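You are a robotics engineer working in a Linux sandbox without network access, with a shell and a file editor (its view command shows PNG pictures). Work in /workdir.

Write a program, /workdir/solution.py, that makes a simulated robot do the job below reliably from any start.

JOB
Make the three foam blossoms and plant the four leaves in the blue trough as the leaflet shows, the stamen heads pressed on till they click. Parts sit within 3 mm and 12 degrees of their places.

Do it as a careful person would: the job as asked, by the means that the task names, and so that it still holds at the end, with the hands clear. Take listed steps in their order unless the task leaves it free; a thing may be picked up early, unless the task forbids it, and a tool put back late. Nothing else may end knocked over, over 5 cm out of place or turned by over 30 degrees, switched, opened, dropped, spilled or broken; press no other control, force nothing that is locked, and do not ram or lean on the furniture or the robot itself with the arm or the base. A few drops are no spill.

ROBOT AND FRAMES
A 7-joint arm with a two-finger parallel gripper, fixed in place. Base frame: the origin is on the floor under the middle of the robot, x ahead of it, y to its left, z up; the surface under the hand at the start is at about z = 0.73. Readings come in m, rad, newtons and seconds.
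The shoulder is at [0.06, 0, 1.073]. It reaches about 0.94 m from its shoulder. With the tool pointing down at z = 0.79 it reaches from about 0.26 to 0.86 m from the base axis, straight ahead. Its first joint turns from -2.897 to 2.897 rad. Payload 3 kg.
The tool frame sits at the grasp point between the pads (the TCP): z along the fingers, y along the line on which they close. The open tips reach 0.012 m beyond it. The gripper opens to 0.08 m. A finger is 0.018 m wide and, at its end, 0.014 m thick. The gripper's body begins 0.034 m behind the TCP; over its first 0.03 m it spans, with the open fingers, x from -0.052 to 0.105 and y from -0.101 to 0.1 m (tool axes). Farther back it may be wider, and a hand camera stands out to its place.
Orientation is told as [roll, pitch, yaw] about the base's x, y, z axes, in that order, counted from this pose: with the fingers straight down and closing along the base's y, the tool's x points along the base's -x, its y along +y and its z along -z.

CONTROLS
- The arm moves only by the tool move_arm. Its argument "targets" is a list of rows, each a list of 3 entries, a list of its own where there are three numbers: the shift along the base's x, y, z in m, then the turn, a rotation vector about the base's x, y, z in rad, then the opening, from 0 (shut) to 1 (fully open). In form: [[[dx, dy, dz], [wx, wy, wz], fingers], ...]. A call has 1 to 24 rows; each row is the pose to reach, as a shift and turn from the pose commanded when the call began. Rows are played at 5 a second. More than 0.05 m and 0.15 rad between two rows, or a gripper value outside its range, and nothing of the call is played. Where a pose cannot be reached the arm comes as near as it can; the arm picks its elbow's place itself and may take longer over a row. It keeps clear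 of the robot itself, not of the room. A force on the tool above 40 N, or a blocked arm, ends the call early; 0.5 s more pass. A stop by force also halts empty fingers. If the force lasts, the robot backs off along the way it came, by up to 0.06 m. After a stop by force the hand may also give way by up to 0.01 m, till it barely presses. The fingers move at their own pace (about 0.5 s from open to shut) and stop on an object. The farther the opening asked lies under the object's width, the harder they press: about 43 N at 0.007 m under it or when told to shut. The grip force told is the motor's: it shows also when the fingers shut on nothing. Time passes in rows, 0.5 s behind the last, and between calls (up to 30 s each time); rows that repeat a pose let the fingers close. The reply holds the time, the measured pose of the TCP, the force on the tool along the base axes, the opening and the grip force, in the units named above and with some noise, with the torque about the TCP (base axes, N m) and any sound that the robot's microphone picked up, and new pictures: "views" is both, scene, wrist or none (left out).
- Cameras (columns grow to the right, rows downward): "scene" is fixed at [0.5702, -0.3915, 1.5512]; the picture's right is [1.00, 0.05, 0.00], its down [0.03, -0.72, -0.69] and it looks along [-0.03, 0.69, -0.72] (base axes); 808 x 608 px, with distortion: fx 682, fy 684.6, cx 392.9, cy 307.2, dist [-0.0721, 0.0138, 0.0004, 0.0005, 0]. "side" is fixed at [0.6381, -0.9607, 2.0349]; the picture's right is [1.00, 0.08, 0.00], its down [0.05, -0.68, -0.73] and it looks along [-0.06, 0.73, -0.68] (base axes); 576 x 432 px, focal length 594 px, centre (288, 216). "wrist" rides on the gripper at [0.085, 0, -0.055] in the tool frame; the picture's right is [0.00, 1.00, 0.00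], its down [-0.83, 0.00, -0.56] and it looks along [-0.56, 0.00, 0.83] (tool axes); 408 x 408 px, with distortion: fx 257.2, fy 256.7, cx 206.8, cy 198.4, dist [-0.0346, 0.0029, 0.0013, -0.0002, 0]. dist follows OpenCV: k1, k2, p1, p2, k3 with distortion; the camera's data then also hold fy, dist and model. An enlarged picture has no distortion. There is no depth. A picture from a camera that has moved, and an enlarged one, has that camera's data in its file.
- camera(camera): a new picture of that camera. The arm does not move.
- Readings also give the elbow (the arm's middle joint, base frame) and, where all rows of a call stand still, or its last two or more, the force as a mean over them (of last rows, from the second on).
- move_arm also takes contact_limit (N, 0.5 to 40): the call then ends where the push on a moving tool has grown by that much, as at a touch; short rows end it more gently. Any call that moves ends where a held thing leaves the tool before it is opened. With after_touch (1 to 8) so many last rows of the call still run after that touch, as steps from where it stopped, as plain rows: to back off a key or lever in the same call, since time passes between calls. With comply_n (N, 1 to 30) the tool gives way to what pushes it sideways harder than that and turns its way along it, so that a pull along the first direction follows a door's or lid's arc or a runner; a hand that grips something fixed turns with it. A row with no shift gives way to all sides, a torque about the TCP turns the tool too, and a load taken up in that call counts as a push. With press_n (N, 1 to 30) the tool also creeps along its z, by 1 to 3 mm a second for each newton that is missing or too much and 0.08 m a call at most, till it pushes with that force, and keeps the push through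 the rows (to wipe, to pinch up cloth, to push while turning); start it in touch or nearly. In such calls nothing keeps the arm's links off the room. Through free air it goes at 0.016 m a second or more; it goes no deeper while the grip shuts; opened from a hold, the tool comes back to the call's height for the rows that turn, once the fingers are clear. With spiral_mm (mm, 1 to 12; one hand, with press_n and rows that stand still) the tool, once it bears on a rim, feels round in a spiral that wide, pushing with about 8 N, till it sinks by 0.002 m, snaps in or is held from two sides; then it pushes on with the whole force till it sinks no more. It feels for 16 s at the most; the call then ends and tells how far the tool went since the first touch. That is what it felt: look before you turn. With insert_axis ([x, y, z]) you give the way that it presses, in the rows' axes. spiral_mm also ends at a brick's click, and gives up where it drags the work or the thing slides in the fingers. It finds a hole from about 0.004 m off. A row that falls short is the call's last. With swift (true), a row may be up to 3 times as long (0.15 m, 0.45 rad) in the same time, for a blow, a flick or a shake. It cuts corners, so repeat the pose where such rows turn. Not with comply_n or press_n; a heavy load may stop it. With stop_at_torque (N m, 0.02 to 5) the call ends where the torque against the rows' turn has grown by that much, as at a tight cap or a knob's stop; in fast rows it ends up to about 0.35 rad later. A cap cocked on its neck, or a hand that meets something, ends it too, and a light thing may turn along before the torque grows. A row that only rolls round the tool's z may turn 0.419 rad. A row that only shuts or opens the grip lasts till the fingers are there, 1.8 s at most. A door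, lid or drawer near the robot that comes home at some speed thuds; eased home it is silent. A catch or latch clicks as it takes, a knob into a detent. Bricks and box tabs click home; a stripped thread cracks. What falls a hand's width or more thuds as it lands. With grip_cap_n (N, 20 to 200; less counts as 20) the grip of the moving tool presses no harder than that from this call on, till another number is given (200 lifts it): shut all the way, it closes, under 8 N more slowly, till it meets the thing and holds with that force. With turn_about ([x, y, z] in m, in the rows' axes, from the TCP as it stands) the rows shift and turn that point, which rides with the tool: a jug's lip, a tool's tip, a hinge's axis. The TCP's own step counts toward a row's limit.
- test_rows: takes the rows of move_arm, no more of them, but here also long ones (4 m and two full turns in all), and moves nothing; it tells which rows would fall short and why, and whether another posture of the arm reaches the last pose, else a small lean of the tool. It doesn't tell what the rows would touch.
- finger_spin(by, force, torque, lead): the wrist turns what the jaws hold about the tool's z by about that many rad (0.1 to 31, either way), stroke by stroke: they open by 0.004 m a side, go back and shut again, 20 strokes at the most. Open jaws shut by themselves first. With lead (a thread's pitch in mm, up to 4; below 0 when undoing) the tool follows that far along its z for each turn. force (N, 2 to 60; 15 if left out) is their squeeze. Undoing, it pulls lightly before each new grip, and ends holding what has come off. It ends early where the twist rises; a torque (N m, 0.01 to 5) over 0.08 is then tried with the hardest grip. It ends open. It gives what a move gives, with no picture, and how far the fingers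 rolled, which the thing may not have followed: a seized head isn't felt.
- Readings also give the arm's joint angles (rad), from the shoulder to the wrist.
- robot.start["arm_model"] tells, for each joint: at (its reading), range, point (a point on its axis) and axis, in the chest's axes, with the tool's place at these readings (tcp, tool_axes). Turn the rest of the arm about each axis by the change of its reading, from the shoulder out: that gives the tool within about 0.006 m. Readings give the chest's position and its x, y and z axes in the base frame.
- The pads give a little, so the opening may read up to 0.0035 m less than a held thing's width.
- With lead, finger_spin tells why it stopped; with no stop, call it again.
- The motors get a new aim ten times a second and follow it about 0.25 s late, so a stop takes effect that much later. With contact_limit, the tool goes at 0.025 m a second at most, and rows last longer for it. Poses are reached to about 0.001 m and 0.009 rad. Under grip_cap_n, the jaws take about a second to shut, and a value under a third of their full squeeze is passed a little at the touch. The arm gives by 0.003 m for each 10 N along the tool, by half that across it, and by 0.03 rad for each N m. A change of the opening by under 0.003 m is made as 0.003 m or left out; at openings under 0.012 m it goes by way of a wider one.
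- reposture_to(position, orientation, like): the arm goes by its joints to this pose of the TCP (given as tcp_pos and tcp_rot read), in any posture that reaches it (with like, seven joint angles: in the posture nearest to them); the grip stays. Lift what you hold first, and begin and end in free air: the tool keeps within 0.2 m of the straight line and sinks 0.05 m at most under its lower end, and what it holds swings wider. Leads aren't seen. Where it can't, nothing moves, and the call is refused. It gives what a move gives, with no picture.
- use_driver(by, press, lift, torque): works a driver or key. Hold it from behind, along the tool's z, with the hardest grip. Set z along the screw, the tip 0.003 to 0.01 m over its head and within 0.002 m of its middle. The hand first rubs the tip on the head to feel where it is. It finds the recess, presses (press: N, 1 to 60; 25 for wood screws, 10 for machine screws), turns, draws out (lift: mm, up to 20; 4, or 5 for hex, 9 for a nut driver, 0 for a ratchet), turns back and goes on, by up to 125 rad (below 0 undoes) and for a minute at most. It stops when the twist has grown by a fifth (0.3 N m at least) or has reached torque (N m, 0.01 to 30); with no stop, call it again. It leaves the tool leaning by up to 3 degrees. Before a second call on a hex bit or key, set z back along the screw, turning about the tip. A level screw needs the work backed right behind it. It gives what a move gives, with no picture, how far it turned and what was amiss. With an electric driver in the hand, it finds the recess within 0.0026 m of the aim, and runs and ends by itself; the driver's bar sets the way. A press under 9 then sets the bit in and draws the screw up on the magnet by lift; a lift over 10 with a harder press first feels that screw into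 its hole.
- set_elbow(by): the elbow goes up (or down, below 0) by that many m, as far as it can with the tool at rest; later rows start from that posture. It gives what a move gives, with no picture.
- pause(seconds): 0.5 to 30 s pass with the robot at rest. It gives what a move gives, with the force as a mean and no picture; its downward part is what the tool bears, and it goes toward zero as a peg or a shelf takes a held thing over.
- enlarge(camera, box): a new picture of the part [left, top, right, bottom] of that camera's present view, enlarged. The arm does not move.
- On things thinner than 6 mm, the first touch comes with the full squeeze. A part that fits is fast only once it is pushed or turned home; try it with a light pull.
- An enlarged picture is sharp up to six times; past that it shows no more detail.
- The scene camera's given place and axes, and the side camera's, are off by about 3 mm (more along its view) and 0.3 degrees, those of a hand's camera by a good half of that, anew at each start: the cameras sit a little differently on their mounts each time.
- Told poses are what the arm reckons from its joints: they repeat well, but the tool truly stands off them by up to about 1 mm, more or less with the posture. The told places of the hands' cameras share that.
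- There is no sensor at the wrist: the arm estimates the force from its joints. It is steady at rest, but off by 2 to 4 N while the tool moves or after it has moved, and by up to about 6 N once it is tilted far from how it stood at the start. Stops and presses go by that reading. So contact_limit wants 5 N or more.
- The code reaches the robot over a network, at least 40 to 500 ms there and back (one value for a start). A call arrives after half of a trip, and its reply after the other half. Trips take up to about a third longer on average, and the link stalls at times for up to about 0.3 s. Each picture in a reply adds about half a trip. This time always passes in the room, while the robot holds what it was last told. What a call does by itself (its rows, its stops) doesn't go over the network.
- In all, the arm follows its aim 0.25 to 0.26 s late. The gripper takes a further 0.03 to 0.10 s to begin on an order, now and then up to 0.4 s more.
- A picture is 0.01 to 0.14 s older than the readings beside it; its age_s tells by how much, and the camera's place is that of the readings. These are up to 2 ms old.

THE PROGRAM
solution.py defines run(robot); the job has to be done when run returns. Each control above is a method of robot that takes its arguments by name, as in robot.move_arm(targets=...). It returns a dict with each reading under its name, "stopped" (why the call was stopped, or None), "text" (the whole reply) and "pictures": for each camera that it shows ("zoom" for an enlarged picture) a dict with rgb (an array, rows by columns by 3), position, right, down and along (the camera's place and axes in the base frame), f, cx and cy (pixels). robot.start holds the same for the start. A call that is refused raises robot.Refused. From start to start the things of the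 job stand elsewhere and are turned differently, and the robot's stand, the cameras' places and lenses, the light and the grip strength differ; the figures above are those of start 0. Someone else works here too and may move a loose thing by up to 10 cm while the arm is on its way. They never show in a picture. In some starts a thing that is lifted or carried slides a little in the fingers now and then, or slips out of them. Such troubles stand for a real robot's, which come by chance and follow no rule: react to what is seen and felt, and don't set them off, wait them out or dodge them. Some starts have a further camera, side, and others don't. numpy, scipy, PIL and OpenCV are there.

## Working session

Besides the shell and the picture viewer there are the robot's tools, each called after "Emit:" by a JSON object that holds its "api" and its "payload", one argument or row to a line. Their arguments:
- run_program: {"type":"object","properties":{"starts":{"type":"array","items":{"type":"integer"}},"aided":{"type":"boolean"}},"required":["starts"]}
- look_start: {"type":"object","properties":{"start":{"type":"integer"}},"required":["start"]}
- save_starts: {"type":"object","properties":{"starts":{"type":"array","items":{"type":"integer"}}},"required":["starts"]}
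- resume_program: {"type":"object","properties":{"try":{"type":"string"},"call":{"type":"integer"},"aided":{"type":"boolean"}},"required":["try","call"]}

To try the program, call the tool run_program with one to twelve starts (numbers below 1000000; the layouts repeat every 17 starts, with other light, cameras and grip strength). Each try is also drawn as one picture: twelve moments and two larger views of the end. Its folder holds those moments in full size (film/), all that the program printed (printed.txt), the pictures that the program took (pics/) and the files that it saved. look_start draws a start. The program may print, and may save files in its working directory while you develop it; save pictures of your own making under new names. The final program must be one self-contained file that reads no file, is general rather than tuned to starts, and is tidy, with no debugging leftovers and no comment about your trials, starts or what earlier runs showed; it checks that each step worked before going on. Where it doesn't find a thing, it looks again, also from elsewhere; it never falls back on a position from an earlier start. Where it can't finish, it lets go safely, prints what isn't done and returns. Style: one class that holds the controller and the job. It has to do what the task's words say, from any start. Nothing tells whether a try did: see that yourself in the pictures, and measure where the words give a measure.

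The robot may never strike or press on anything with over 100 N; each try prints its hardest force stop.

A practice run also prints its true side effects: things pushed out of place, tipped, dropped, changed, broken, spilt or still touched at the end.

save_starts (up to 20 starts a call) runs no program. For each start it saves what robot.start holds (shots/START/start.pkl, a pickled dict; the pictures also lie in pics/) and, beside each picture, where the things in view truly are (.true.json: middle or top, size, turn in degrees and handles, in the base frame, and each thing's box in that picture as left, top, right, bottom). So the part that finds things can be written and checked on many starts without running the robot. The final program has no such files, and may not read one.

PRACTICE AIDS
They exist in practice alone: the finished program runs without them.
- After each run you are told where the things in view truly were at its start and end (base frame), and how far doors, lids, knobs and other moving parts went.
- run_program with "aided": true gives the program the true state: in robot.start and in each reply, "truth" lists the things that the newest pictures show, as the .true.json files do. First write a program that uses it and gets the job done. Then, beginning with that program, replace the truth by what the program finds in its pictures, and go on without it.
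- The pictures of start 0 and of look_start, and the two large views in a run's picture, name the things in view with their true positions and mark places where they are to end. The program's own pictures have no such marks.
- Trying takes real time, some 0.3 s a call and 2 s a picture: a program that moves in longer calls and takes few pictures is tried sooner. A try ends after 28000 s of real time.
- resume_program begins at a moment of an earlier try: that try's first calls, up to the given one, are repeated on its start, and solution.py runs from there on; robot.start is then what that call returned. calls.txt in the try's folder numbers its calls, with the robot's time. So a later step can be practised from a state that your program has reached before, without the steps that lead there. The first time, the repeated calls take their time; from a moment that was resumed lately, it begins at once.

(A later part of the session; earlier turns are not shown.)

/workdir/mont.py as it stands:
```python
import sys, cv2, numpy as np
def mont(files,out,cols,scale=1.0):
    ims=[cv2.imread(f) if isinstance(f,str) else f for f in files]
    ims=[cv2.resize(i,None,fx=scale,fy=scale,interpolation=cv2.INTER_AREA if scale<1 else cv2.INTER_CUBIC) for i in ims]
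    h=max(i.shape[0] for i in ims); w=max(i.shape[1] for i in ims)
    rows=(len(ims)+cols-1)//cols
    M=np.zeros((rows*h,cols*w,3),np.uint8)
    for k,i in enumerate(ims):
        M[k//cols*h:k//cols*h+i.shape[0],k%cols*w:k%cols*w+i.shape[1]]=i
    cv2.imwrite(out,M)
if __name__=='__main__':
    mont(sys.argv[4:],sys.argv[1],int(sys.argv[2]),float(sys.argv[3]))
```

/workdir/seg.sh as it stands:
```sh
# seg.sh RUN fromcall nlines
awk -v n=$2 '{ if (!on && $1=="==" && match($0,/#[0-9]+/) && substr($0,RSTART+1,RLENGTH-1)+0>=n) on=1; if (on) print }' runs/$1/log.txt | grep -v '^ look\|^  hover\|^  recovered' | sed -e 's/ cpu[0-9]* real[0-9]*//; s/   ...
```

Emit:
{"api": "run_program", "payload": {
  "starts": [20,21,22,23,24,25,26,27,28,30,31,32]
}}

```text
start 20: the program ran to its end; ended at 995 s after 766 calls; force stops 0; side effects: blossom calyx is still touched; picture: runs/033_start20/film.png
truly, at the start (base frame, m): calyx middle [0.325, 0.45, 0.742], turned -123.0 degrees; large petal layer middle [0.148, 0.638, 0.736], turned 51.0 degrees; medium petal layer middle [0.228, 0.445, 0.743], turned -137.0 degrees; small petal layer middle [0.515, 0.521, 0.744], turned -143.0 degrees; calyx middle [0.442, 0.553, 0.742], turned 165.0 degrees; large petal layer middle [0.257, 0.612, 0.742], turned -20.0 degrees; medium petal layer middle [0.346, 0.547, 0.743], turned 48.0 degrees; small petal layer middle [0.46, 0.267, 0.744], turned -176.0 degrees; calyx middle [0.311, 0.388, 0.742], turned -47.0 degrees; large petal layer middle [0.235, 0.718, 0.736], turned 91.0 degrees; medium petal layer middle [0.408, 0.677, 0.743], turned 14.0 degrees; small petal layer middle [0.524, 0.237, 0.744], turned 131.0 degrees; leaf pick middle [0.621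, 0.006, 0.735], turned 168.0 degrees; leaf pick middle [0.836, 0.295, 0.745], turned 157.0 degrees; leaf pick middle [0.686, 0.232, 0.743], turned 163.0 degrees; leaf pick middle [0.752, 0.265, 0.758], turned -45.0 degrees
truly, at the end (base frame, m): calyx middle [0.555, 0.385, 0.83], turned -116.0 degrees; large petal layer middle [0.148, 0.638, 0.736], turned 51.0 degrees; medium petal layer middle [0.228, 0.445, 0.743], turned -137.0 degrees; small petal layer middle [0.263, 0.532, 0.744], turned -130.0 degrees; calyx middle [0.487, 0.453, 0.812], turned 171.0 degrees; large petal layer middle [0.257, 0.612, 0.742], turned -20.0 degrees; medium petal layer middle [0.346, 0.547, 0.743], turned 48.0 degrees; small petal layer middle [0.46, 0.267, 0.744], turned -177.0 degrees; calyx middle [0.58, 0.096, 0.848], turned -82.0 degrees; large petal layer middle [0.235, 0.718, 0.736], turned 91.0 degrees; medium petal layer middle [0.408, 0.677, 0.743], turned 14.0 degrees; small petal layer middle [0.524, 0.237, 0.744], turned 131.0 degrees; leaf pick middle [0.465, 0.368, 0.779], turned -150.0 degrees; leaf pick middle [0.406, 0.444, 0.779], turned 166.0 degrees; leaf pick middle [0.611, 0.236, 0.779], turned -82.0 degrees; leaf pick middle [0.539, 0.295, 0.779], turned -118.0 degrees
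GAVE UP no calyx was found
planted 6

start 21: the program ran to its end; ended at 1224 s after 903 calls; force stops 0; side effects: blossom calyx is still touched; picture: runs/033_start21/film.png
truly, at the start (base frame, m): calyx middle [0.536, 0.509, 0.742], turned -86.0 degrees; large petal layer middle [0.223, 0.542, 0.742], turned 21.0 degrees; medium petal layer middle [0.247, 0.382, 0.739], turned 69.0 degrees; small petal layer middle [0.482, 0.55, 0.744], turned 62.0 degrees; calyx middle [0.433, 0.489, 0.742], turned 127.0 degrees; large petal layer middle [0.282, 0.602, 0.742], turned -53.0 degrees; medium petal layer middle [0.303, 0.457, 0.743], turned 166.0 degrees; small petal layer middle [0.52, 0.262, 0.744], turned 134.0 degrees; calyx middle [0.575, 0.467, 0.742], turned -169.0 degrees; large petal layer middle [0.374, 0.658, 0.742], turned -86.0 degrees; medium petal layer middle [0.368, 0.526, 0.743], turned 53.0 degrees; small petal layer middle [0.554, 0.19, 0.744], turned -159.0 degrees; leaf pick middle [0.614, 0.013, 0.752], turned -34.0 degrees; leaf pick middle [0.649, -0.035, 0.744], turned -138.0 degrees; leaf pick middle [0.832, 0.145, 0.751], turned -25.0 degrees; leaf pick middle [0.848, 0.261, 0.745], turned -49.0 degrees
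truly, at the end (base frame, m): calyx middle [0.535, 0.508, 0.742], turned -85.0 degrees; large petal layer middle [0.223, 0.542, 0.742], turned 21.0 degrees; medium petal layer middle [0.247, 0.382, 0.739], turned 69.0 degrees; small petal layer middle [0.482, 0.55, 0.744], turned 62.0 degrees; calyx middle [0.459, 0.102, 0.842], turned -11.0 degrees; large petal layer middle [0.282, 0.602, 0.742], turned -53.0 degrees; medium petal layer middle [0.303, 0.457, 0.743], turned 166.0 degrees; small petal layer middle [0.52, 0.262, 0.744], turned 134.0 degrees; calyx middle [0.523, 0.419, 0.812], turned 172.0 degrees; large petal layer middle [0.374, 0.658, 0.742], turned -86.0 degrees; medium petal layer middle [0.368, 0.526, 0.743], turned 53.0 degrees; small petal layer middle [0.554, 0.19, 0.744], turned -159.0 degrees; leaf pick middle [0.501, 0.333, 0.779], turned -149.0 degrees; leaf pick middle [0.442, 0.407, 0.779], turned 171.0 degrees; leaf pick middle [0.647, 0.201, 0.779], turned -82.0 degrees; leaf pick middle [0.574, 0.26, 0.779], turned -120.0 degrees
GAVE UP no calyx was found
planted 5

start 22: the program ran to its end; ended at 2776 s after 2284 calls; force stops 0; side effects: none; picture: runs/033_start22/film.png
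truly, at the start (base frame, m): calyx middle [0.203, 0.447, 0.742], turned 129.0 degrees; large petal layer middle [0.029, 0.647, 0.736], turned -130.0 degrees; medium petal layer middle [0.163, 0.511, 0.743], turned 158.0 degrees; small petal layer middle [0.536, 0.457, 0.744], turned -2.0 degrees; calyx middle [0.26, 0.424, 0.742], turned -160.0 degrees; large petal layer middle [0.217, 0.754, 0.742], turned -59.0 degrees; medium petal layer middle [0.215, 0.584, 0.743], turned -11.0 degrees; small petal layer middle [0.309, 0.356, 0.744], turned 113.0 degrees; calyx middle [0.275, 0.526, 0.742], turned -23.0 degrees; large petal layer middle [0.081, 0.717, 0.736], turned 119.0 degrees; medium petal layer middle [0.282, 0.652, 0.743], turned 14.0 degrees; small petal layer middle [0.386, 0.278, 0.744], turned -30.0 degrees; leaf pick middle [0.579, 0.006, 0.733], turned -118.0 degrees; leaf pick middle [0.531, 0.043, 0.754], turned -17.0 degrees; leaf pick middle [0.771, 0.253, 0.751], turned 19.0 degrees; leaf pick middle [0.76, 0.149, 0.745], turned 179.0 degrees
truly, at the end (base frame, m): calyx middle [0.518, 0.355, 0.812], turned 24.0 degrees; large petal layer middle [0.515, 0.354, 0.824], turned 172.0 degrees; medium petal layer middle [0.516, 0.355, 0.832], turned 136.0 degrees; small petal layer middle [0.518, 0.353, 0.84], turned -45.0 degrees; calyx middle [0.449, 0.422, 0.83], turned 174.0 degrees; large petal layer middle [0.383, 0.488, 0.824], turned -44.0 degrees; medium petal layer middle [0.45, 0.421, 0.85], turned -81.0 degrees; small petal layer middle [0.382, 0.49, 0.84], turned 99.0 degrees; calyx middle [0.384, 0.487, 0.812], turned -44.0 degrees; large petal layer middle [0.45, 0.423, 0.842], turned 100.0 degrees; medium petal layer middle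 [0.384, 0.489, 0.832], turned -8.0 degrees; small petal layer middle [0.451, 0.421, 0.857], turned -46.0 degrees; leaf pick middle [0.433, 0.331, 0.779], turned -120.0 degrees; leaf pick middle [0.505, 0.271, 0.779], turned -83.0 degrees; leaf pick middle [0.359, 0.404, 0.779], turned -150.0 degrees; leaf pick middle [0.299, 0.476, 0.779], turned 175.0 degrees
GAVE UP no stamen head was found
planted 18

start 23: the program ran to its end; ended at 2326 s after 1597 calls; force stops 0; side effects: none; picture: runs/033_start23/film.png
truly, at the start (base frame, m): calyx middle [0.692, 0.428, 0.742], turned 99.0 degrees; large petal layer middle [0.261, 0.544, 0.742], turned -45.0 degrees; medium petal layer middle [0.404, 0.484, 0.743], turned -136.0 degrees; small petal layer middle [0.446, 0.408, 0.744], turned 121.0 degrees; calyx middle [0.48, 0.506, 0.742], turned 112.0 degrees; large petal layer middle [0.295, 0.621, 0.742], turned 20.0 degrees; medium petal layer middle [0.211, 0.474, 0.737], turned -130.0 degrees; small petal layer middle [0.522, 0.29, 0.744], turned 87.0 degrees; calyx middle [0.559, 0.54, 0.742], turned -118.0 degrees; large petal layer middle [0.408, 0.695, 0.742], turned -162.0 degrees; medium petal layer middle [0.435, 0.575, 0.743], turned 63.0 degrees; small petal layer middle [0.566, 0.226, 0.744], turned 23.0 degrees; leaf pick middle [0.603, 0.134, 0.751], turned -152.0 degrees; leaf pick middle [0.735, -0.037, 0.745], turned 16.0 degrees; leaf pick middle [0.83, 0.29, 0.751], turned -128.0 degrees; leaf pick middle [0.879, 0.276, 0.746], turned -105.0 degrees
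truly, at the end (base frame, m): calyx middle [0.557, 0.454, 0.812], turned 171.0 degrees; large petal layer middle [0.626, 0.384, 0.842], turned -109.0 degrees; medium petal layer middle [0.558, 0.453, 0.832], turned -152.0 degrees; small petal layer middle [0.446, 0.408, 0.744], turned 121.0 degrees; calyx middle [0.694, 0.32, 0.812], turned 100.0 degrees; large petal layer middle [0.695, 0.318, 0.824], turned -45.0 degrees; medium petal layer middle [0.693, 0.32, 0.832], turned 135.0 degrees; small petal layer middle [0.522, 0.29, 0.744], turned 87.0 degrees; calyx middle [0.626, 0.385, 0.83], turned -116.0 degrees; large petal layer middle [0.558, 0.453, 0.824], turned 172.0 degrees; medium petal layer middle [0.626, 0.387, 0.85], turned 75.0 degrees; small petal layer middle [0.566, 0.226, 0.744], turned 23.0 degrees; leaf pick middle [0.682, 0.236, 0.779], turned -80.0 degrees; leaf pick middle [0.476, 0.442, 0.779], turned 170.0 degrees; leaf pick middle [0.608, 0.296, 0.779], turned -120.0 degrees; leaf pick middle [0.536, 0.368, 0.779], turned -150.0 degrees
GAVE UP no medium petal layer was found
planted 12

start 24: the program ran to its end; ended at 2048 s after 1627 calls; force stops 1, the hardest at 40 N; side effects: none; picture: runs/033_start24/film.png
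truly, at the start (base frame, m): calyx middle [0.366, 0.493, 0.742], turned -31.0 degrees; large petal layer middle [0.211, 0.775, 0.736], turned -78.0 degrees; medium petal layer middle [0.334, 0.385, 0.743], turned -9.0 degrees; small petal layer middle [0.586, 0.535, 0.744], turned -71.0 degrees; calyx middle [0.395, 0.599, 0.742], turned 114.0 degrees; large petal layer middle [0.198, 0.646, 0.742], turned -61.0 degrees; medium petal layer middle [0.25, 0.436, 0.737], turned 61.0 degrees; small petal layer middle [0.432, 0.36, 0.744], turned -2.0 degrees; calyx middle [0.456, 0.653, 0.742], turned -154.0 degrees; large petal layer middle [0.293, 0.623, 0.742], turned -61.0 degrees; medium petal layer middle [0.388, 0.687, 0.743], turned 14.0 degrees; small petal layer middle [0.495, 0.297, 0.744], turned 23.0 degrees; leaf pick middle [0.529, 0.128, 0.724], turned -101.0 degrees; leaf pick middle [0.621, 0.279, 0.748], turned -106.0 degrees; leaf pick middle [0.828, 0.29, 0.751], turned 83.0 degrees; leaf pick middle [0.775, 0.354, 0.739], turned -25.0 degrees
truly, at the end (base frame, m): calyx middle [0.558, 0.458, 0.83], turned -45.0 degrees; large petal layer middle [0.556, 0.458, 0.842], turned -115.0 degrees; medium petal layer middle [0.625, 0.392, 0.832], turned -9.0 degrees; small petal layer middle [0.623, 0.39, 0.84], turned -116.0 degrees; calyx middle [0.489, 0.528, 0.812], turned 99.0 degrees; large petal layer middle [0.489, 0.525, 0.824], turned -116.0 degrees; medium petal layer middle [0.557, 0.459, 0.85], turned -9.0 degrees; small petal layer middle [0.491, 0.526, 0.84], turned 28.0 degrees; calyx middle [0.623, 0.393, 0.812], turned 100.0 degrees; large petal layer middle [0.623, 0.391, 0.824], turned -117.0 degrees; medium petal layer middle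 [0.49, 0.526, 0.832], turned -8.0 degrees; small petal layer middle [0.557, 0.459, 0.858], turned 14.0 degrees; leaf pick middle [0.466, 0.441, 0.779], turned -150.0 degrees; leaf pick middle [0.613, 0.309, 0.779], turned -78.0 degrees; leaf pick middle [0.406, 0.514, 0.779], turned 172.0 degrees; leaf pick middle [0.538, 0.368, 0.779], turned -120.0 degrees
No click was heard from the stamen head of blossom 3.
GAVE UP no stamen head was found
planted 18

start 25: the program ran to its end; ended at 2037 s after 1700 calls; force stops 0; side effects: none; picture: runs/033_start25/film.png
truly, at the start (base frame, m): calyx middle [0.413, 0.521, 0.742], turned -43.0 degrees; large petal layer middle [0.139, 0.629, 0.736], turned 160.0 degrees; medium petal layer middle [0.227, 0.391, 0.738], turned 37.0 degrees; small petal layer middle [0.338, 0.378, 0.744], turned -28.0 degrees; calyx middle [0.372, 0.477, 0.742], turned -160.0 degrees; large petal layer middle [0.213, 0.571, 0.742], turned 77.0 degrees; medium petal layer middle [0.321, 0.549, 0.743], turned -11.0 degrees; small petal layer middle [0.437, 0.323, 0.744], turned 0.0 degrees; calyx middle [0.479, 0.579, 0.742], turned -9.0 degrees; large petal layer middle [0.311, 0.741, 0.741], turned -27.0 degrees; medium petal layer middle [0.388, 0.616, 0.743], turned 14.0 degrees; small petal layer middle [0.51, 0.225, 0.744], turned 151.0 degrees; leaf pick middle [0.764, -0.045, 0.745], turned 20.0 degrees; leaf pick middle [0.796, 0.264, 0.735], turned -118.0 degrees; leaf pick middle [0.647, 0.036, 0.751], turned -31.0 degrees; leaf pick middle [0.851, 0.195, 0.751], turned 15.0 degrees
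truly, at the end (base frame, m): calyx middle [0.49, 0.452, 0.812], turned -48.0 degrees; large petal layer middle [0.622, 0.32, 0.824], turned 100.0 degrees; medium petal layer middle [0.624, 0.319, 0.832], turned -11.0 degrees; small petal layer middle [0.489, 0.453, 0.84], turned -44.0 degrees; calyx middle [0.624, 0.317, 0.812], turned -44.0 degrees; large petal layer middle [0.49, 0.454, 0.824], turned 28.0 degrees; medium petal layer middle [0.557, 0.386, 0.85], turned -8.0 degrees; small petal layer middle [0.624, 0.32, 0.84], turned 30.0 degrees; calyx middle [0.557, 0.385, 0.83], turned -45.0 degrees; large petal layer middle [0.557, 0.385, 0.842], turned -45.0 degrees; medium petal layer middle [0.49, 0.454, 0.832], turned -9.0 degrees; small petal layer middle [0.555, 0.386, 0.858], turned 172.0 degrees; leaf pick middle [0.465, 0.368, 0.779], turned -150.0 degrees; leaf pick middle [0.405, 0.44, 0.779], turned 175.0 degrees; leaf pick middle [0.611, 0.235, 0.779], turned -83.0 degrees; leaf pick middle [0.538, 0.295, 0.779], turned -120.0 degrees
planted 19

start 26: the program ran to its end; ended at 2838 s after 2135 calls; force stops 0; side effects: none; picture: runs/033_start26/film.png
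truly, at the start (base frame, m): calyx middle [0.383, 0.616, 0.742], turned 65.0 degrees; large petal layer middle [0.084, 0.58, 0.742], turned -45.0 degrees; medium petal layer middle [0.075, 0.475, 0.738], turned 39.0 degrees; small petal layer middle [0.41, 0.553, 0.744], turned 64.0 degrees; calyx middle [0.233, 0.429, 0.742], turned -154.0 degrees; large petal layer middle [0.018, 0.653, 0.736], turned 73.0 degrees; medium petal layer middle [0.215, 0.584, 0.743], turned -11.0 degrees; small petal layer middle [0.335, 0.355, 0.744], turned 41.0 degrees; calyx middle [0.534, 0.466, 0.742], turned -69.0 degrees; large petal layer middle [0.199, 0.754, 0.742], turned -62.0 degrees; medium petal layer middle [0.333, 0.7, 0.741], turned -118.0 degrees; small petal layer middle [0.389, 0.261, 0.744], turned 23.0 degrees; leaf pick middle [0.438, 0.15, 0.751], turned 179.0 degrees; leaf pick middle [0.696, 0.261, 0.751], turned -117.0 degrees; leaf pick middle [0.787, 0.197, 0.749], turned 40.0 degrees; leaf pick middle [0.7, 0.318, 0.746], turned -93.0 degrees
truly, at the end (base frame, m): calyx middle [0.452, 0.423, 0.83], turned 27.0 degrees; large petal layer middle [0.383, 0.488, 0.824], turned -117.0 degrees; medium petal layer middle [0.517, 0.354, 0.832], turned -80.0 degrees; small petal layer middle [0.384, 0.489, 0.839], turned 26.0 degrees; calyx middle [0.516, 0.355, 0.812], turned 173.0 degrees; large petal layer middle [0.518, 0.355, 0.824], turned 28.0 degrees; medium petal layer middle [0.384, 0.489, 0.832], turned -20.0 degrees; small petal layer middle [0.518, 0.355, 0.839], turned 28.0 degrees; calyx middle [0.385, 0.488, 0.812], turned -43.0 degrees; large petal layer middle [0.45, 0.421, 0.842], turned -116.0 degrees; medium petal layer middle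 [0.449, 0.423, 0.85], turned 136.0 degrees; small petal layer middle [0.451, 0.423, 0.858], turned 28.0 degrees; leaf pick middle [0.359, 0.405, 0.779], turned -150.0 degrees; leaf pick middle [0.505, 0.272, 0.779], turned -81.0 degrees; leaf pick middle [0.3, 0.478, 0.779], turned 170.0 degrees; leaf pick middle [0.432, 0.331, 0.779], turned -120.0 degrees
No click was heard from the stamen head of blossom 3.
GAVE UP no stamen head was found
planted 18

start 27: the program ran to its end; ended at 3684 s after 2723 calls; force stops 0; side effects: none; picture: runs/033_start27/film.png
truly, at the start (base frame, m): calyx middle [0.398, 0.467, 0.742], turned 60.0 degrees; large petal layer middle [0.239, 0.639, 0.742], turned 174.0 degrees; medium petal layer middle [0.332, 0.505, 0.743], turned -60.0 degrees; small petal layer middle [0.439, 0.423, 0.744], turned -27.0 degrees; calyx middle [0.58, 0.6, 0.742], turned -135.0 degrees; large petal layer middle [0.281, 0.723, 0.738], turned -147.0 degrees; medium petal layer middle [0.392, 0.619, 0.743], turned -11.0 degrees; small petal layer middle [0.512, 0.394, 0.744], turned 69.0 degrees; calyx middle [0.489, 0.614, 0.742], turned -116.0 degrees; large petal layer middle [0.325, 0.803, 0.736], turned 113.0 degrees; medium petal layer middle [0.459, 0.687, 0.743], turned 14.0 degrees; small petal layer middle [0.577, 0.349, 0.744], turned -8.0 degrees; leaf pick middle [0.635, 0.174, 0.736], turned -166.0 degrees; leaf pick middle [0.735, 0.014, 0.745], turned -55.0 degrees; leaf pick middle [0.836, 0.347, 0.751], turned -131.0 degrees; leaf pick middle [0.857, 0.309, 0.751], turned -133.0 degrees
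truly, at the end (base frame, m): calyx middle [0.702, 0.385, 0.812], turned 26.0 degrees; large petal layer middle [0.7, 0.385, 0.824], turned 99.0 degrees; medium petal layer middle [0.701, 0.384, 0.832], turned -81.0 degrees; small petal layer middle [0.571, 0.521, 0.839], turned -44.0 degrees; calyx middle [0.568, 0.522, 0.812], turned 170.0 degrees; large petal layer middle [0.569, 0.522, 0.824], turned 170.0 degrees; medium petal layer middle [0.571, 0.522, 0.832], turned -10.0 degrees; small petal layer middle [0.702, 0.385, 0.84], turned 26.0 degrees; calyx middle [0.634, 0.452, 0.83], turned -117.0 degrees; large petal layer middle [0.636, 0.454, 0.842], turned 24.0 degrees; medium petal layer middle [0.636, 0.454, 0.85], turned -11.0 degrees; small petal layer middle [0.636, 0.453, 0.858], turned -48.0 degrees; leaf pick middle [0.69, 0.302, 0.779], turned -76.0 degrees; leaf pick middle [0.486, 0.51, 0.779], turned 175.0 degrees; leaf pick middle [0.615, 0.363, 0.779], turned -121.0 degrees; leaf pick middle [0.544, 0.437, 0.779], turned -151.0 degrees
No click was heard from the stamen head of blossom 1.
planted 19

start 28: the program ran to its end; ended at 1642 s after 1205 calls; force stops 0; side effects: none; picture: runs/033_start28/film.png
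truly, at the start (base frame, m): calyx middle [0.284, 0.415, 0.742], turned -112.0 degrees; large petal layer middle [0.147, 0.574, 0.742], turned -67.0 degrees; medium petal layer middle [0.23, 0.454, 0.743], turned 56.0 degrees; small petal layer middle [0.352, 0.335, 0.744], turned -24.0 degrees; calyx middle [0.496, 0.552, 0.742], turned -82.0 degrees; large petal layer middle [0.257, 0.612, 0.742], turned -20.0 degrees; medium petal layer middle [0.34, 0.551, 0.743], turned 139.0 degrees; small petal layer middle [0.432, 0.289, 0.744], turned -2.0 degrees; calyx middle [0.561, 0.495, 0.742], turned 39.0 degrees; large petal layer middle [0.279, 0.73, 0.737], turned 133.0 degrees; medium petal layer middle [0.382, 0.686, 0.743], turned -63.0 degrees; small petal layer middle [0.495, 0.226, 0.744], turned 23.0 degrees; leaf pick middle [0.659, 0.054, 0.751], turned 71.0 degrees; leaf pick middle [0.663, -0.061, 0.745], turned -99.0 degrees; leaf pick middle [0.904, 0.24, 0.751], turned 92.0 degrees; leaf pick middle [0.828, 0.316, 0.745], turned 180.0 degrees
truly, at the end (base frame, m): calyx middle [0.285, 0.415, 0.742], turned -112.0 degrees; large petal layer middle [0.146, 0.575, 0.742], turned -66.0 degrees; medium petal layer middle [0.231, 0.455, 0.743], turned 56.0 degrees; small petal layer middle [0.351, 0.333, 0.744], turned -30.0 degrees; calyx middle [0.496, 0.552, 0.742], turned -82.0 degrees; large petal layer middle [0.258, 0.613, 0.742], turned -20.0 degrees; medium petal layer middle [0.341, 0.552, 0.743], turned 139.0 degrees; small petal layer middle [0.432, 0.29, 0.744], turned -2.0 degrees; calyx middle [0.561, 0.496, 0.742], turned 39.0 degrees; large petal layer middle [0.279, 0.73, 0.737], turned 133.0 degrees; medium petal layer middle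 [0.382, 0.686, 0.743], turned -63.0 degrees; small petal layer middle [0.495, 0.226, 0.744], turned 23.0 degrees; leaf pick middle [0.433, 0.463, 0.779], turned 86.0 degrees; leaf pick middle [0.288, 0.527, 0.751], turned 15.0 degrees; leaf pick middle [0.708, 0.137, 0.751], turned -44.0 degrees; leaf pick middle [0.829, 0.301, 0.745], turned 165.0 degrees
GAVE UP the leaf 4 could not be put in place
planted 0

start 30: the program ran to its end; ended at 2074 s after 1551 calls; force stops 0; side effects: none; picture: runs/033_start30/film.png
truly, at the start (base frame, m): calyx middle [0.37, 0.434, 0.742], turned 55.0 degrees; large petal layer middle [0.351, 0.529, 0.742], turned -62.0 degrees; medium petal layer middle [0.388, 0.303, 0.738], turned -149.0 degrees; small petal layer middle [0.434, 0.372, 0.744], turned 3.0 degrees; calyx middle [0.542, 0.595, 0.742], turned -113.0 degrees; large petal layer middle [0.319, 0.64, 0.742], turned 105.0 degrees; medium petal layer middle [0.242, 0.447, 0.738], turned -142.0 degrees; small petal layer middle [0.514, 0.313, 0.744], turned 13.0 degrees; calyx middle [0.672, 0.436, 0.742], turned 73.0 degrees; large petal layer middle [0.351, 0.764, 0.736], turned 161.0 degrees; medium petal layer middle [0.464, 0.694, 0.743], turned 139.0 degrees; small petal layer middle [0.574, 0.232, 0.744], turned -88.0 degrees; leaf pick middle [0.875, 0.203, 0.751], turned -169.0 degrees; leaf pick middle [0.703, 0.181, 0.743], turned -18.0 degrees; leaf pick middle [0.633, 0.025, 0.745], turned -67.0 degrees; leaf pick middle [0.732, 0.055, 0.751], turned 159.0 degrees
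truly, at the end (base frame, m): calyx middle [0.693, 0.32, 0.812], turned 32.0 degrees; large petal layer middle [0.558, 0.453, 0.824], turned -116.0 degrees; medium petal layer middle [0.557, 0.453, 0.832], turned -152.0 degrees; small petal layer middle [0.692, 0.319, 0.84], turned -45.0 degrees; calyx middle [0.626, 0.386, 0.83], turned -42.0 degrees; large petal layer middle [0.624, 0.389, 0.842], turned 99.0 degrees; medium petal layer middle [0.623, 0.388, 0.85], turned 135.0 degrees; small petal layer middle [0.558, 0.454, 0.84], turned -46.0 degrees; calyx middle [0.558, 0.455, 0.812], turned 98.0 degrees; large petal layer middle [0.69, 0.32, 0.824], turned 170.0 degrees; medium petal layer middle [0.692, 0.321, 0.832], turned 64.0 degrees; small petal layer middle [0.625, 0.386, 0.858], turned -116.0 degrees; leaf pick middle [0.534, 0.37, 0.779], turned -150.0 degrees; leaf pick middle [0.474, 0.441, 0.779], turned 175.0 degrees; leaf pick middle [0.68, 0.237, 0.779], turned -80.0 degrees; leaf pick middle [0.608, 0.296, 0.779], turned -118.0 degrees
planted 19

start 31: the program ran to its end; ended at 1949 s after 1488 calls; force stops 0; side effects: none; picture: runs/033_start31/film.png
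truly, at the start (base frame, m): calyx middle [0.395, 0.458, 0.742], turned 144.0 degrees; large petal layer middle [0.255, 0.557, 0.742], turned -66.0 degrees; medium petal layer middle [0.314, 0.383, 0.739], turned 44.0 degrees; small petal layer middle [0.403, 0.388, 0.744], turned -27.0 degrees; calyx middle [0.419, 0.541, 0.742], turned -86.0 degrees; large petal layer middle [0.293, 0.647, 0.742], turned -20.0 degrees; medium petal layer middle [0.439, 0.669, 0.743], turned 80.0 degrees; small petal layer middle [0.494, 0.329, 0.744], turned 34.0 degrees; calyx middle [0.652, 0.486, 0.742], turned 152.0 degrees; large petal layer middle [0.343, 0.728, 0.742], turned 89.0 degrees; medium petal layer middle [0.226, 0.459, 0.738], turned -107.0 degrees; small petal layer middle [0.531, 0.261, 0.744], turned 23.0 degrees; leaf pick middle [0.563, 0.093, 0.745], turned -145.0 degrees; leaf pick middle [0.689, 0.201, 0.758], turned -45.0 degrees; leaf pick middle [0.864, 0.245, 0.751], turned -123.0 degrees; leaf pick middle [0.845, 0.317, 0.741], turned 120.0 degrees
truly, at the end (base frame, m): calyx middle [0.381, 0.66, 0.782], turned 46.0 degrees; large petal layer middle [0.255, 0.558, 0.742], turned -74.0 degrees; medium petal layer middle [0.314, 0.383, 0.739], turned 44.0 degrees; small petal layer middle [0.403, 0.388, 0.744], turned -27.0 degrees; calyx middle [0.456, 0.563, 0.83], turned -146.0 degrees; large petal layer middle [0.286, 0.648, 0.742], turned -24.0 degrees; medium petal layer middle [0.443, 0.674, 0.744], turned 108.0 degrees; small petal layer middle [0.494, 0.329, 0.744], turned 34.0 degrees; calyx middle [0.402, 0.643, 0.812], turned 162.0 degrees; large petal layer middle [0.343, 0.728, 0.742], turned 89.0 degrees; medium petal layer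 middle [0.226, 0.458, 0.738], turned -107.0 degrees; small petal layer middle [0.53, 0.261, 0.744], turned 23.0 degrees; leaf pick middle [0.321, 0.563, 0.751], turned -116.0 degrees; leaf pick middle [0.369, 0.588, 0.779], turned 142.0 degrees; leaf pick middle [0.451, 0.475, 0.779], turned -63.0 degrees; leaf pick middle [0.487, 0.406, 0.779], turned -83.0 degrees
GAVE UP the calyx of blossom 2 could not be put in place
planted 5

start 32: the program ran to its end; ended at 1482 s after 1124 calls; force stops 0; side effects: blossom calyx is still touched; picture: runs/033_start32/film.png
truly, at the start (base frame, m): calyx middle [0.018, 0.606, 0.742], turned 171.0 degrees; large petal layer middle [-0.185, 0.478, 0.742], turned -163.0 degrees; medium petal layer middle [-0.162, 0.387, 0.738], turned 57.0 degrees; small petal layer middle [0.101, 0.488, 0.744], turned 59.0 degrees; calyx middle [0.008, 0.552, 0.742], turned 25.0 degrees; large petal layer middle [-0.209, 0.605, 0.739], turned -167.0 degrees; medium petal layer middle [0.047, 0.383, 0.737], turned -39.0 degrees; small petal layer middle [0.192, 0.489, 0.744], turned 47.0 degrees; calyx middle [0.126, 0.688, 0.742], turned -11.0 degrees; large petal layer middle [-0.189, 0.693, 0.742], turned 70.0 degrees; medium petal layer middle [-0.084, 0.714, 0.743], turned -106.0 degrees; small petal layer middle [0.27, 0.505, 0.744], turned 6.0 degrees; leaf pick middle [0.577, 0.434, 0.751], turned 71.0 degrees; leaf pick middle [0.502, 0.401, 0.746], turned 29.0 degrees; leaf pick middle [0.417, 0.658, 0.745], turned 40.0 degrees; leaf pick middle [0.574, 0.655, 0.751], turned 20.0 degrees
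truly, at the end (base frame, m): calyx middle [0.221, 0.621, 0.83], turned 72.0 degrees; large petal layer middle [-0.185, 0.478, 0.742], turned -163.0 degrees; medium petal layer middle [-0.162, 0.387, 0.738], turned 57.0 degrees; small petal layer middle [0.101, 0.488, 0.744], turned 59.0 degrees; calyx middle [0.187, 0.514, 0.88], turned 154.0 degrees; large petal layer middle [-0.209, 0.605, 0.739], turned -167.0 degrees; medium petal layer middle [0.047, 0.383, 0.737], turned -39.0 degrees; small petal layer middle [0.192, 0.489, 0.744], turned 47.0 degrees; calyx middle [0.126, 0.616, 0.812], turned -69.0 degrees; large petal layer middle [-0.189, 0.693, 0.742], turned 70.0 degrees; medium petal layer middle [-0.084, 0.714, 0.743], turned -106.0 degrees; small petal layer middle [0.27, 0.505, 0.744], turned 6.0 degrees; leaf pick middle [0.171, 0.541, 0.779], turned -104.0 degrees; leaf pick middle [0.274, 0.544, 0.779], turned -73.0 degrees; leaf pick middle [0.368, 0.556, 0.779], turned -37.0 degrees; leaf pick middle [0.077, 0.549, 0.779], turned -143.0 degrees
GAVE UP no calyx was found
planted 6
```

```bash
cd /workdir; sh ev.sh $(cd runs; ls -d 033_*) | sed 's/^033_start//' | cut -c1-900
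```

```text
20 V le4#89:Hs,Hh= + le2#214:R[is not in the fi],Ss,Hh= le1#314:Rr,S?s,Ss,Hh=.... Noe#485:Rr + + ca3#584:H[is not in the fi]V, GAVE UP no cal END 6 #766 t99
21 V le4#82:Ssms,Hh= le3#179:Sr,Ss,Hh= le2#304:Rr,Ss,Hh= le1#425:S[no free way],S[no free way],S[no free way],S[no free way],Ss,Hs,Hh=.... ca1#603:Hhmhmh(bad 1.1 a0.2/8),Hh= ca2#708:H[is not in the fi],H[is not in the fi]V, GAVE UP no cal END 5 #903 t12
22 V le4#82:Rr,Sr,Ss,Hh= le3#243:Ssmr,Sr,Ssmr,Sr,S?s,Hh= le2#536:Ssmsms,Ssmsmsmsms,Hhmhmhmhmh= le1#766:Ss,Hh=.... Noe#867:R[is not in the fi],Rr + + +... + + +... + + +... + + +... he1#1380:Rr,Hh=2.4/4/0!P he2#1473:H?[a pose is out of],H??hm??hm??hmhm??hmh=2.6/2/0PPP(rev bad 2.6 a1.8/0) he3#1704:Hhmhmhmhmhmhm[keeps missing it],Hr,Hh[can't be made ou],Hhmhmhmhmhmhm[keeps missing it],Hr,Hh[can't be made ou],H?h=2.5/4/0!P he2#2143:VV GAVE UP no sta END 18 #2284 t
23 V le4#85:Rr,Rr,Ssms,Hh= le3#252:R[can't be made ou],Sr,Ss,Hh= le2#408:Sr,Ss,Ss,Ss,Hh= le1#635:Sr,Sr,Ss,Hh=.... + + +... + + +... + + me3#1134:H[is not in the fi]V,VR??r,?Hh=.(rev bad 0.6 a0.3/12). me2#1413:V GAVE UP no med END 12 #1597 t
24 V le4#84:Rr,Ss,Hh= le3#214:Rs,Hh=0.7/9/1 + le1#347:Sr,Ssmr,Ssms,Hh=.... Noe#576:Rr + + +... + + +... me1#840:Hh=2.1/1/2 me2#872:H[is not in the fi],Hh= +... + + +... + he2#1165:Rr,Hhmh=PPPT(rev bad 0.3 a1.7/0) he3#1337:Hh[can't be made ou],Hhmh=2.5/5/0PPP.1.8/10/0 he2#1482:VV GAVE UP no sta END 18 #1627 t
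25 V le4#88:R[is not in the fi],Ss,Hh= le3#190:R[is not in the fi],Ssmsms,Hh= le2#323:R[is not in the fi],Ssms,Ss,Hh= le1#496:R[is not in the fi],Rr,Ss,Hh=.... ca1#664:Hhmh= ca2#709:H[is not where it ],Hh= ca3#766:H[is not where it ],H[is not where it ],H[is not where it ],H??h=... + + +... + + +... sm1#1114:H[is not where it ],Hh= sm2#1151:H[is not where it ],Hh= sm3#1187:H[is not where it ],Hh=... he1#1253:H[no free way],H[no free way],H[no free way],Hhmh=!P he2#1447:Hhmh=2.5/6/0!P he3#1529:Hh[can't be made ou],Hh[can't be made ou],Hh=3.0/1/0!P....0.5/5/5 END 19 #1700 t
26 ?V le4#85:Rr,Ss,Hh= le3#203:Rr,Ss,Hh= le2#332:Ssmsmsms,Ss,Hs,Hh= le1#521:Rr,Ss,Ss,Hhmhmhmhmh=.... Noe#739:Rr ca1#778:Rh= + ca3#855:Hhmhmh=... + + la3#998:H??h=... + + +... sm1#1185:H[is not in the fi],Hh= sm2#1243:H[is not in the fi],Hh= +... he1#1337:Hhmh=PPP(rev bad 2.0 a5.6/0) he2#1458:Hh=2.4/3/0!P he3#1517:Hh[can't be made ou],Hh[can't be made ou],Hh[can't be made ou],Hhmhmh=PPP. he1#1771:V??[a pose is out of],???V??[a pose is out of],??VV GAVE UP no sta END 18 #2135 t
27 V le4#83:R[is not where it ],Ss,Hh=0.6/5/5 le3#178:R[is not where it ],Rs,Rr,Ssmsmsmsmsmsm[keeps missing it],Ssmsmsmsmsmsm[keeps missing it],Sr,Ssmr,Ssmsmsmsmsmsm[keeps missing it],Ssmr,Sr,STsmr,Sr,Sr,Ss,Hh= le2#1061:Rr,Rr,Rr,Rr,Rr,Rr,Rr,Rr,R[no free way],Ss,Ss,Hh= le1#1499:Sr,Ss,Hh=0.8/5/5.1.2/4/5...0.8/5/5 + + +... + + +... + + +... sm1#2010:H[is not in the fi],Hh= + sm3#2094:H[is not in the fi],Hh=... he1#2171:Rr,Hhmhmh[can't be made ou],Hhmh=PPP. he2#2395:Hhmhmh=2.2/1/0!P he3#2483:Rr,Hh[can't be made ou],Hhmhm[can't be made ou],Hh=!P.0.7/5/5...0.8/5/7 END 19 #2723 t
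28 V le4#137:Sr,Sr,S[the fingers met ],S[the fingers met ],Rr,Rr,Sr,Ssmr,Rr,S[the fingers met ],Sr,S[the fingers met ],S[the fingers met ],R[is not in the fi],Sr,Ssmr,STsmTsmTsmTsmr,STr,S[the fingers met ],Ssmsmsms GAVE UP the le END 0 #1205 t1
30 V le4#81:Rr,S[no way to set  d],SsmTs,Hh= le3#275:Ssmsms,Hh= le2#389:Ssms,Ss,Hh= +.... + ca2#621:Hhmhmhmh= ca3#692:Hh=0.5/0/6...0.8/0/6 + + +... + + +... + + +... he1#1131:H[no free way],Hh=!P he2#1222:Hh=2.3/3/0!P he3#1283:Hh[can't be made ou],Hh[can't be made ou],Hh[can't be made ou],Hh[can't be made ou],Hh=!P....0.9/4/6 END 19 #1551 t
31 V le4#84:Rr,Ss,Hh= le3#211:Rr,Ssms,Hh= + le1#407:Ss,Hh=.... ca1#511:Rh[is not in the fi]V,HhmhmhT(bad 0.3 a0.3/8)(bad 0.3 a0.3/8),Hh*[the trough was l],HThmhmhmh(bad 0.3 a0.6/25),Hh= ca2#868:R[is not in the fi]V,Hhmhmh(bad 26.7 a9.1/5),H[is not in the fi]V,R[is not where it ],R[is not where it ],R[is not where it ],R[is not where it ],R[is not where it ],R[is not where it ],R[is not where it ],R[is not where it ],R[is not where it ],R[is not where it ],R[is not where it ],R[is not where it ],R[is not where it ],R[is not where it ],R[is not where it ],R[is not where it ],R[is not where it ] GAVE UP the ca END 5 #1488 t1
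32 ??V + le3#133:Ssms,Hh= le2#245:Ssm?r,Sr,Sr,Sr,Ssms,Hh= le1#575:Ss,Hh=.... + ca2#733:Hhmhmh(bad 4.8 a4.5/0),Hh= ca3#844:H??[is not where it ],HhT(bad 30.7 a7.2/1)(bad 30.7 a7.2/1),?V GAVE UP no cal END 6 #1124 t1
```

```bash
cd /workdir && sh seg.sh 033_start20 584 8; sh seg.sh 033_start21 603 26; sh seg.sh 033_start32 733 24
```

```text
== calyx of blossom 3 #584 ln9 w44.4 g0.0 F[-3.7 2.2 -3.1]
 plan 0.4s xyz[-176.3 -149.6 -40. ] yaw-1.3 tilt0.0 -> home xyz[95. 22. 31.5] yaw-72.0 tilt0.0 c0.1 G [-0.8 -0.6 15.2] th0 ln0 w33
 stop 594  4: the held thing left the tool
 !! study_held the calyx is not in the fingers | #597 ln0 w23.0 g0.0 F[-1.8 -1.4 -3.3] fit0.99 n1 d080
survey {'calyx': 0, 'leaf': 0, 'large': 3, 'medium': 3, 'head': 2, 'small': 3} clues 12
== calyx of blossom 3 #636 ln34 w23.8 g0.1 F[-4. 0.7 -1.6]
GAVE UP no calyx was found
END 6 #766 ln0 w54.0 g0.1 F[-1.5 -0.2 -3.4]
== calyx of blossom 1 #603 ln28 w20.5 g0.0 F[-1.3 0.8 -0.4]
 plan 0.3s xyz[-93.2 94.2 -40. ] yaw20.6 tilt0.0 -> home xyz[-95. 22. 31.5] yaw0.0 tilt0.0 c0.3 G [-0.8 -0.6 15.2] th0 ln0 w33
 stop 615  5: the held thing left the tool
 held moved2.9 [-2.9 -0. 16.9] xyz[-92.3 95.9 3.7] yaw19.6 tilt0.9 fit0.81 n2 sq0.07 d087 #619 ln0 w28.0 g4.8 F[0.3 1.8 -0.1]
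 held moved0.5 [-3. 0.1 16.9] xyz[-94.2 21.5 79.5] yaw1.3 tilt1.1 fit0.82 n1 sq0.08 d088 #624 ln1 w28.0 g4.3 F[-1.6 0.6 -0.3]
 slack [0.2 0.6 0.3] fit0.98
 held moved3.2 [-3.9 -0.1 15.7] xyz[-93.6 23.3 67.3] yaw-0.6 tilt8.4 fit0.81 n1 sq0.08 d089 #631 ln2 w28.0 g4.1 F[-0.8 1.1 0.3]
 held moved0.2 [-3.8 -0.1 15.7] xyz[-93.8 23. 81.1] yaw-1.1 tilt9.0 fit0.85 n1 sq0.08 d090 #633 ln2 w28.0 g4.3 F[-0.7 -0.1 -0.3]
 lower False #633 ln2 w28.0 g4.3 F[-0.7 -0.1 -0.3]
 held moved0.2 [-3.8 -0.2 15.7] xyz[-95. 21.7 79.3] yaw-0.2 tilt0.5 fit0.84 n1 sq0.08 d091 #638 ln9 w28.0 g4.2 F[-0.9 1.2 -1.6]
 slack [0. 0.6 0.4] fit0.96
 held moved5.8 [-5.4 -0.2 13.6] xyz[-94.9 23.3 68.3] yaw-0.7 tilt14.8 fit0.87 n1 sq0.08 d092 #645 ln10 w28.0 g4.4 F[1.2 1.6 -0.9]
 held moved0.2 [-5.4 -0.1 13.5] xyz[-93.2 23.4 80.9] yaw-1.0 tilt15.6 fit0.86 n1 sq0.08 d093 #647 ln9 w28.0 g4.4 F[0.3 1.6 -1.3]
 lower False #647 ln9 w28.0 g4.4 F[0.3 1.6 -1.3]
 held moved0.4 [-5.3 -0.3 13.5] xyz[-95. 21.4 78.8] yaw-0.4 tilt0.9 fit0.85 n1 sq0.08 d094 #652 ln25 w28.0 g4.6 F[-0.8 0.3 -2.3]
 slack [-0. 0.8 0.3] fit0.98
 held moved2.0 [-5.7 -0.2 12.7] xyz[-93.9 22.5 67.1] yaw0.2 tilt5.5 fit0.87 n1 sq0.08 d095 #658 ln24 w27.8 g4.7 F[-1.5 2.3 -0.4]
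 stop 659  4: touch
 lower True #659 ln25 w29.0 g10.0 F[-2.2 3.6 1.2]
 slack [-0.1 0.7 0. ] fit0.99
 slack [-0.1 0.6 -0.1] fit0.98
 !! sits badly d1.1 a0.2/8.5 xyz[-94.7 23. 29.6] yaw8.5 tilt0.2 fit0.98 n7 d096
== calyx of blossom 1 #670 ln28 w44.0 g0.0 F[0.5 0.8 -1.6]
 plan 0.4s xyz[-94.5 23.3 30.3] yaw80.4 tilt0.7 -> home xyz[-95. 22. 31.5] yaw72.0 tilt0.0 c0.4 G [0.3 1. 15.2] th0 ln1 w33
 stop 687  5: the held thing left the tool
 held moved0.8 [0.6 -0.3 15.1] xyz[-95.3 22.9 74.9] yaw80.0 tilt0.5 fit0.82 n1 sq0.07 d099 #691 ln1 w28.0 g4.3 F[-0.8 1.6 -1.3]
== calyx of blossom 2 #733 ln2 w43.7 g0.1 F[0.4 1.4 -2. ]
 plan 0.3s xyz[-200.9 12.3 -39.7] yaw26.8 tilt0.6 -> home xyz[0. 22. 49.5] yaw144.0 tilt0.0 c0.3 G [-0.8 0.6 15.2] th0 ln1 w33
 held moved4.6 [-4.6 -0. 18.1] xyz[-197. 11.7 2.8] yaw26.4 tilt1.5 fit0.82 n7 sq0.10 d107 #758 ln1 w27.3 g5.7 F[0.7 0.1 -1. ]
 held moved0.1 [-4.6 -0. 18.1] xyz[0.2 21.7 97.5] yaw0.2 tilt0.2 fit0.84 n1 sq0.10 d108 #763 ln2 w27.3 g5.8 F[0.6 1.4 0. ]
 slack [0. -0.3 0.1] fit0.96
 held moved5.3 [-6. -0. 16.1] xyz[1.2 21.2 85.5] yaw0.5 tilt13.6 fit0.92 n1 sq0.10 d109 #767 ln2 w27.3 g4.9 F[1.7 1.6 1. ]
 held moved0.1 [-6. -0.1 16.1] xyz[1.6 20.2 99.6] yaw0.8 tilt14.0 fit0.90 n1 sq0.10 d110 #769 ln2 w27.3 g5.3 F[0.3 1.9 0.3]
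 lower False #769 ln2 w27.3 g5.3 F[0.3 1.9 0.3]
 held moved0.2 [-5.9 -0.1 16.1] xyz[0.1 21.8 97.8] yaw-0.6 tilt0.3 fit0.88 n1 sq0.10 d111 #774 ln16 w27.3 g5.7 F[-0.7 1. -0.3]
 slack [0.2 -0.3 0.2] fit0.92
 held moved3.4 [-6.8 -0.1 14.7] xyz[0.8 21.5 84.9] yaw0.4 tilt8.9 fit0.93 n1 sq0.10 d112 #778 ln16 w27.3 g5.1 F[1.7 0.4 0.9]
 held moved0.1 [-6.8 -0.1 14.7] xyz[0.2 21.6 98.4] yaw0.4 tilt8.4 fit0.93 n1 sq0.10 d113 #780 ln16 w27.3 g5.5 F[1.5 1.5 -1. ]
 lower False #780 ln16 w27.3 g5.5 F[1.5 1.5 -1. ]
 held moved0.1 [-6.8 -0. 14.7] xyz[0.4 21.6 97.4] yaw0.2 tilt0.1 fit0.94 n1 sq0.10 d114 #785 ln25 w27.3 g5.3 F[1.3 0.3 0.3]
 slack [0.3 -0.4 -0. ] fit0.99
 held moved1.8 [-7.1 -0.1 13.9] xyz[0.6 20.1 84.7] yaw-0.0 tilt4.9 fit0.88 n1 sq0.10 d115 #792 ln24 w27.3 g4.7 F[2.1 3.7 1.6]
 stop 793  4: the held thing left the tool
 lower True #794 ln25 w26.1 g0.2 F[2.2 1.1 2. ]
 slack [0.4 -0.3 0. ] fit0.96
 slack [-0. -0.1 0. ] fit0.96
 !! sits badly d4.8 a4.5/0.1 xyz[1.3 20.4 52.3] yaw0.1 tilt4.5 fit0.96 n7 d116
== calyx of blossom 2 #805 ln55 w44.1 g0.0 F[1.2 -0. -0.3]
 plan 0.4s xyz[0.7 21.6 85.4] yaw70.2 tilt40.9 -> home xyz[0. 22. 49.5] yaw0.0 tilt0.0 c0.7 G [-0.8 0.6 15.2] th0 ln41 w33
 held moved1.9 [-2.1 0.2 15.9] xyz[1.7 22.3 129.9] yaw68.5 tilt36.6 fit0.86 n1 sq0.12 d119 #827 ln40 w26.9 g5.7 F[-0.9 1.1 -0.3]
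```

```bash
cd /workdir && grep -h -A3 '^ plan.*w33' runs/03[23]_*/log.txt | grep '^  held\|!! study' | awk '{print}' | grep -o 'moved[0-9.]* \[[^]]*\]\|w[0-9.]* g[0-9.]*\|!! study_held the calyx' | paste -sd' ' | sed 's/moved/\n/g; s/!! study_held the calyx/\nLOST/g' | sed 's/  */ /g' | awk 'NR%1==0' | cut -c1-48 | sort -u | shuf -n 24 --random-source=/bin/ls | paste - - - ; cd runs; python ../mont.py ../v/a.png 4 0.8 033_start20/d080.jpg 033_start20/d082.jpg 033_start21/d087.jpg 033_start21/d088.jpg 033_start21/d089.jpg 033_start32/d107.jpg 033_start32/d108.jpg 033_start32/d109.jpg
```

```text
LOST w26.7 g0.1 	1.2 [-0.9 0. 15.1] w27.8 g5.2 	0.1 [-3.3 0.2 18.2] w27.6 g4.7 
0.1 [ 5.1 -0.2 15.9] w28.8 g2.4 	0.9 [-4.9 0.1 18.4] w27.9 g4.3 	0.1 [-0.3 -0.1 16.5] w27.6 g5.4 
0.2 [ 1.8 -1.7 14.5] w28.3 g9.5 	1.3 [ 0.8 0.1 16.1] w26.9 g6.1 	0.1 [-0.9 -0.9 19.1] w39.7 g3.2 
0.3 [ 0.7 0.1 15.9] w27.6 g5.8 	0.2 [ 0.4 0.5 14.8] w27.7 g4.6 	1.0 [ 5. -0.2 15.1] w27.7 g4.3 
2.6 [-1.9 1.1 15.3] w26.6 g5.4 	0.1 [-3.4 -0.3 15.6] w27.6 g4.4 	LOST w26.5 g0.7 
0.3 [ 0.2 -0.4 15.3] w27.4 g5.0 	0.1 [-2.4 -1.3 15.3] w27.0 g4.8 	1.3 [ 0.4 0.1 15.6] w27.3 g5.7 
2.9 [ 1.7 -0.2 16.1] w27.4 g4.6 	0.1 [-0.3 -0.1 16.6] w27.8 g4.2 	3.3 [-3.2 0.2 18.2] w27.6 g4.3 
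1.2 [-1.1 0.2 18. ] w26.9 g6.0 	1.2 [ 0.7 -0. 15.9] w27.6 g5.4 	0.2 [-2.9 0.1 15. ] w27.5 g5.2 
```

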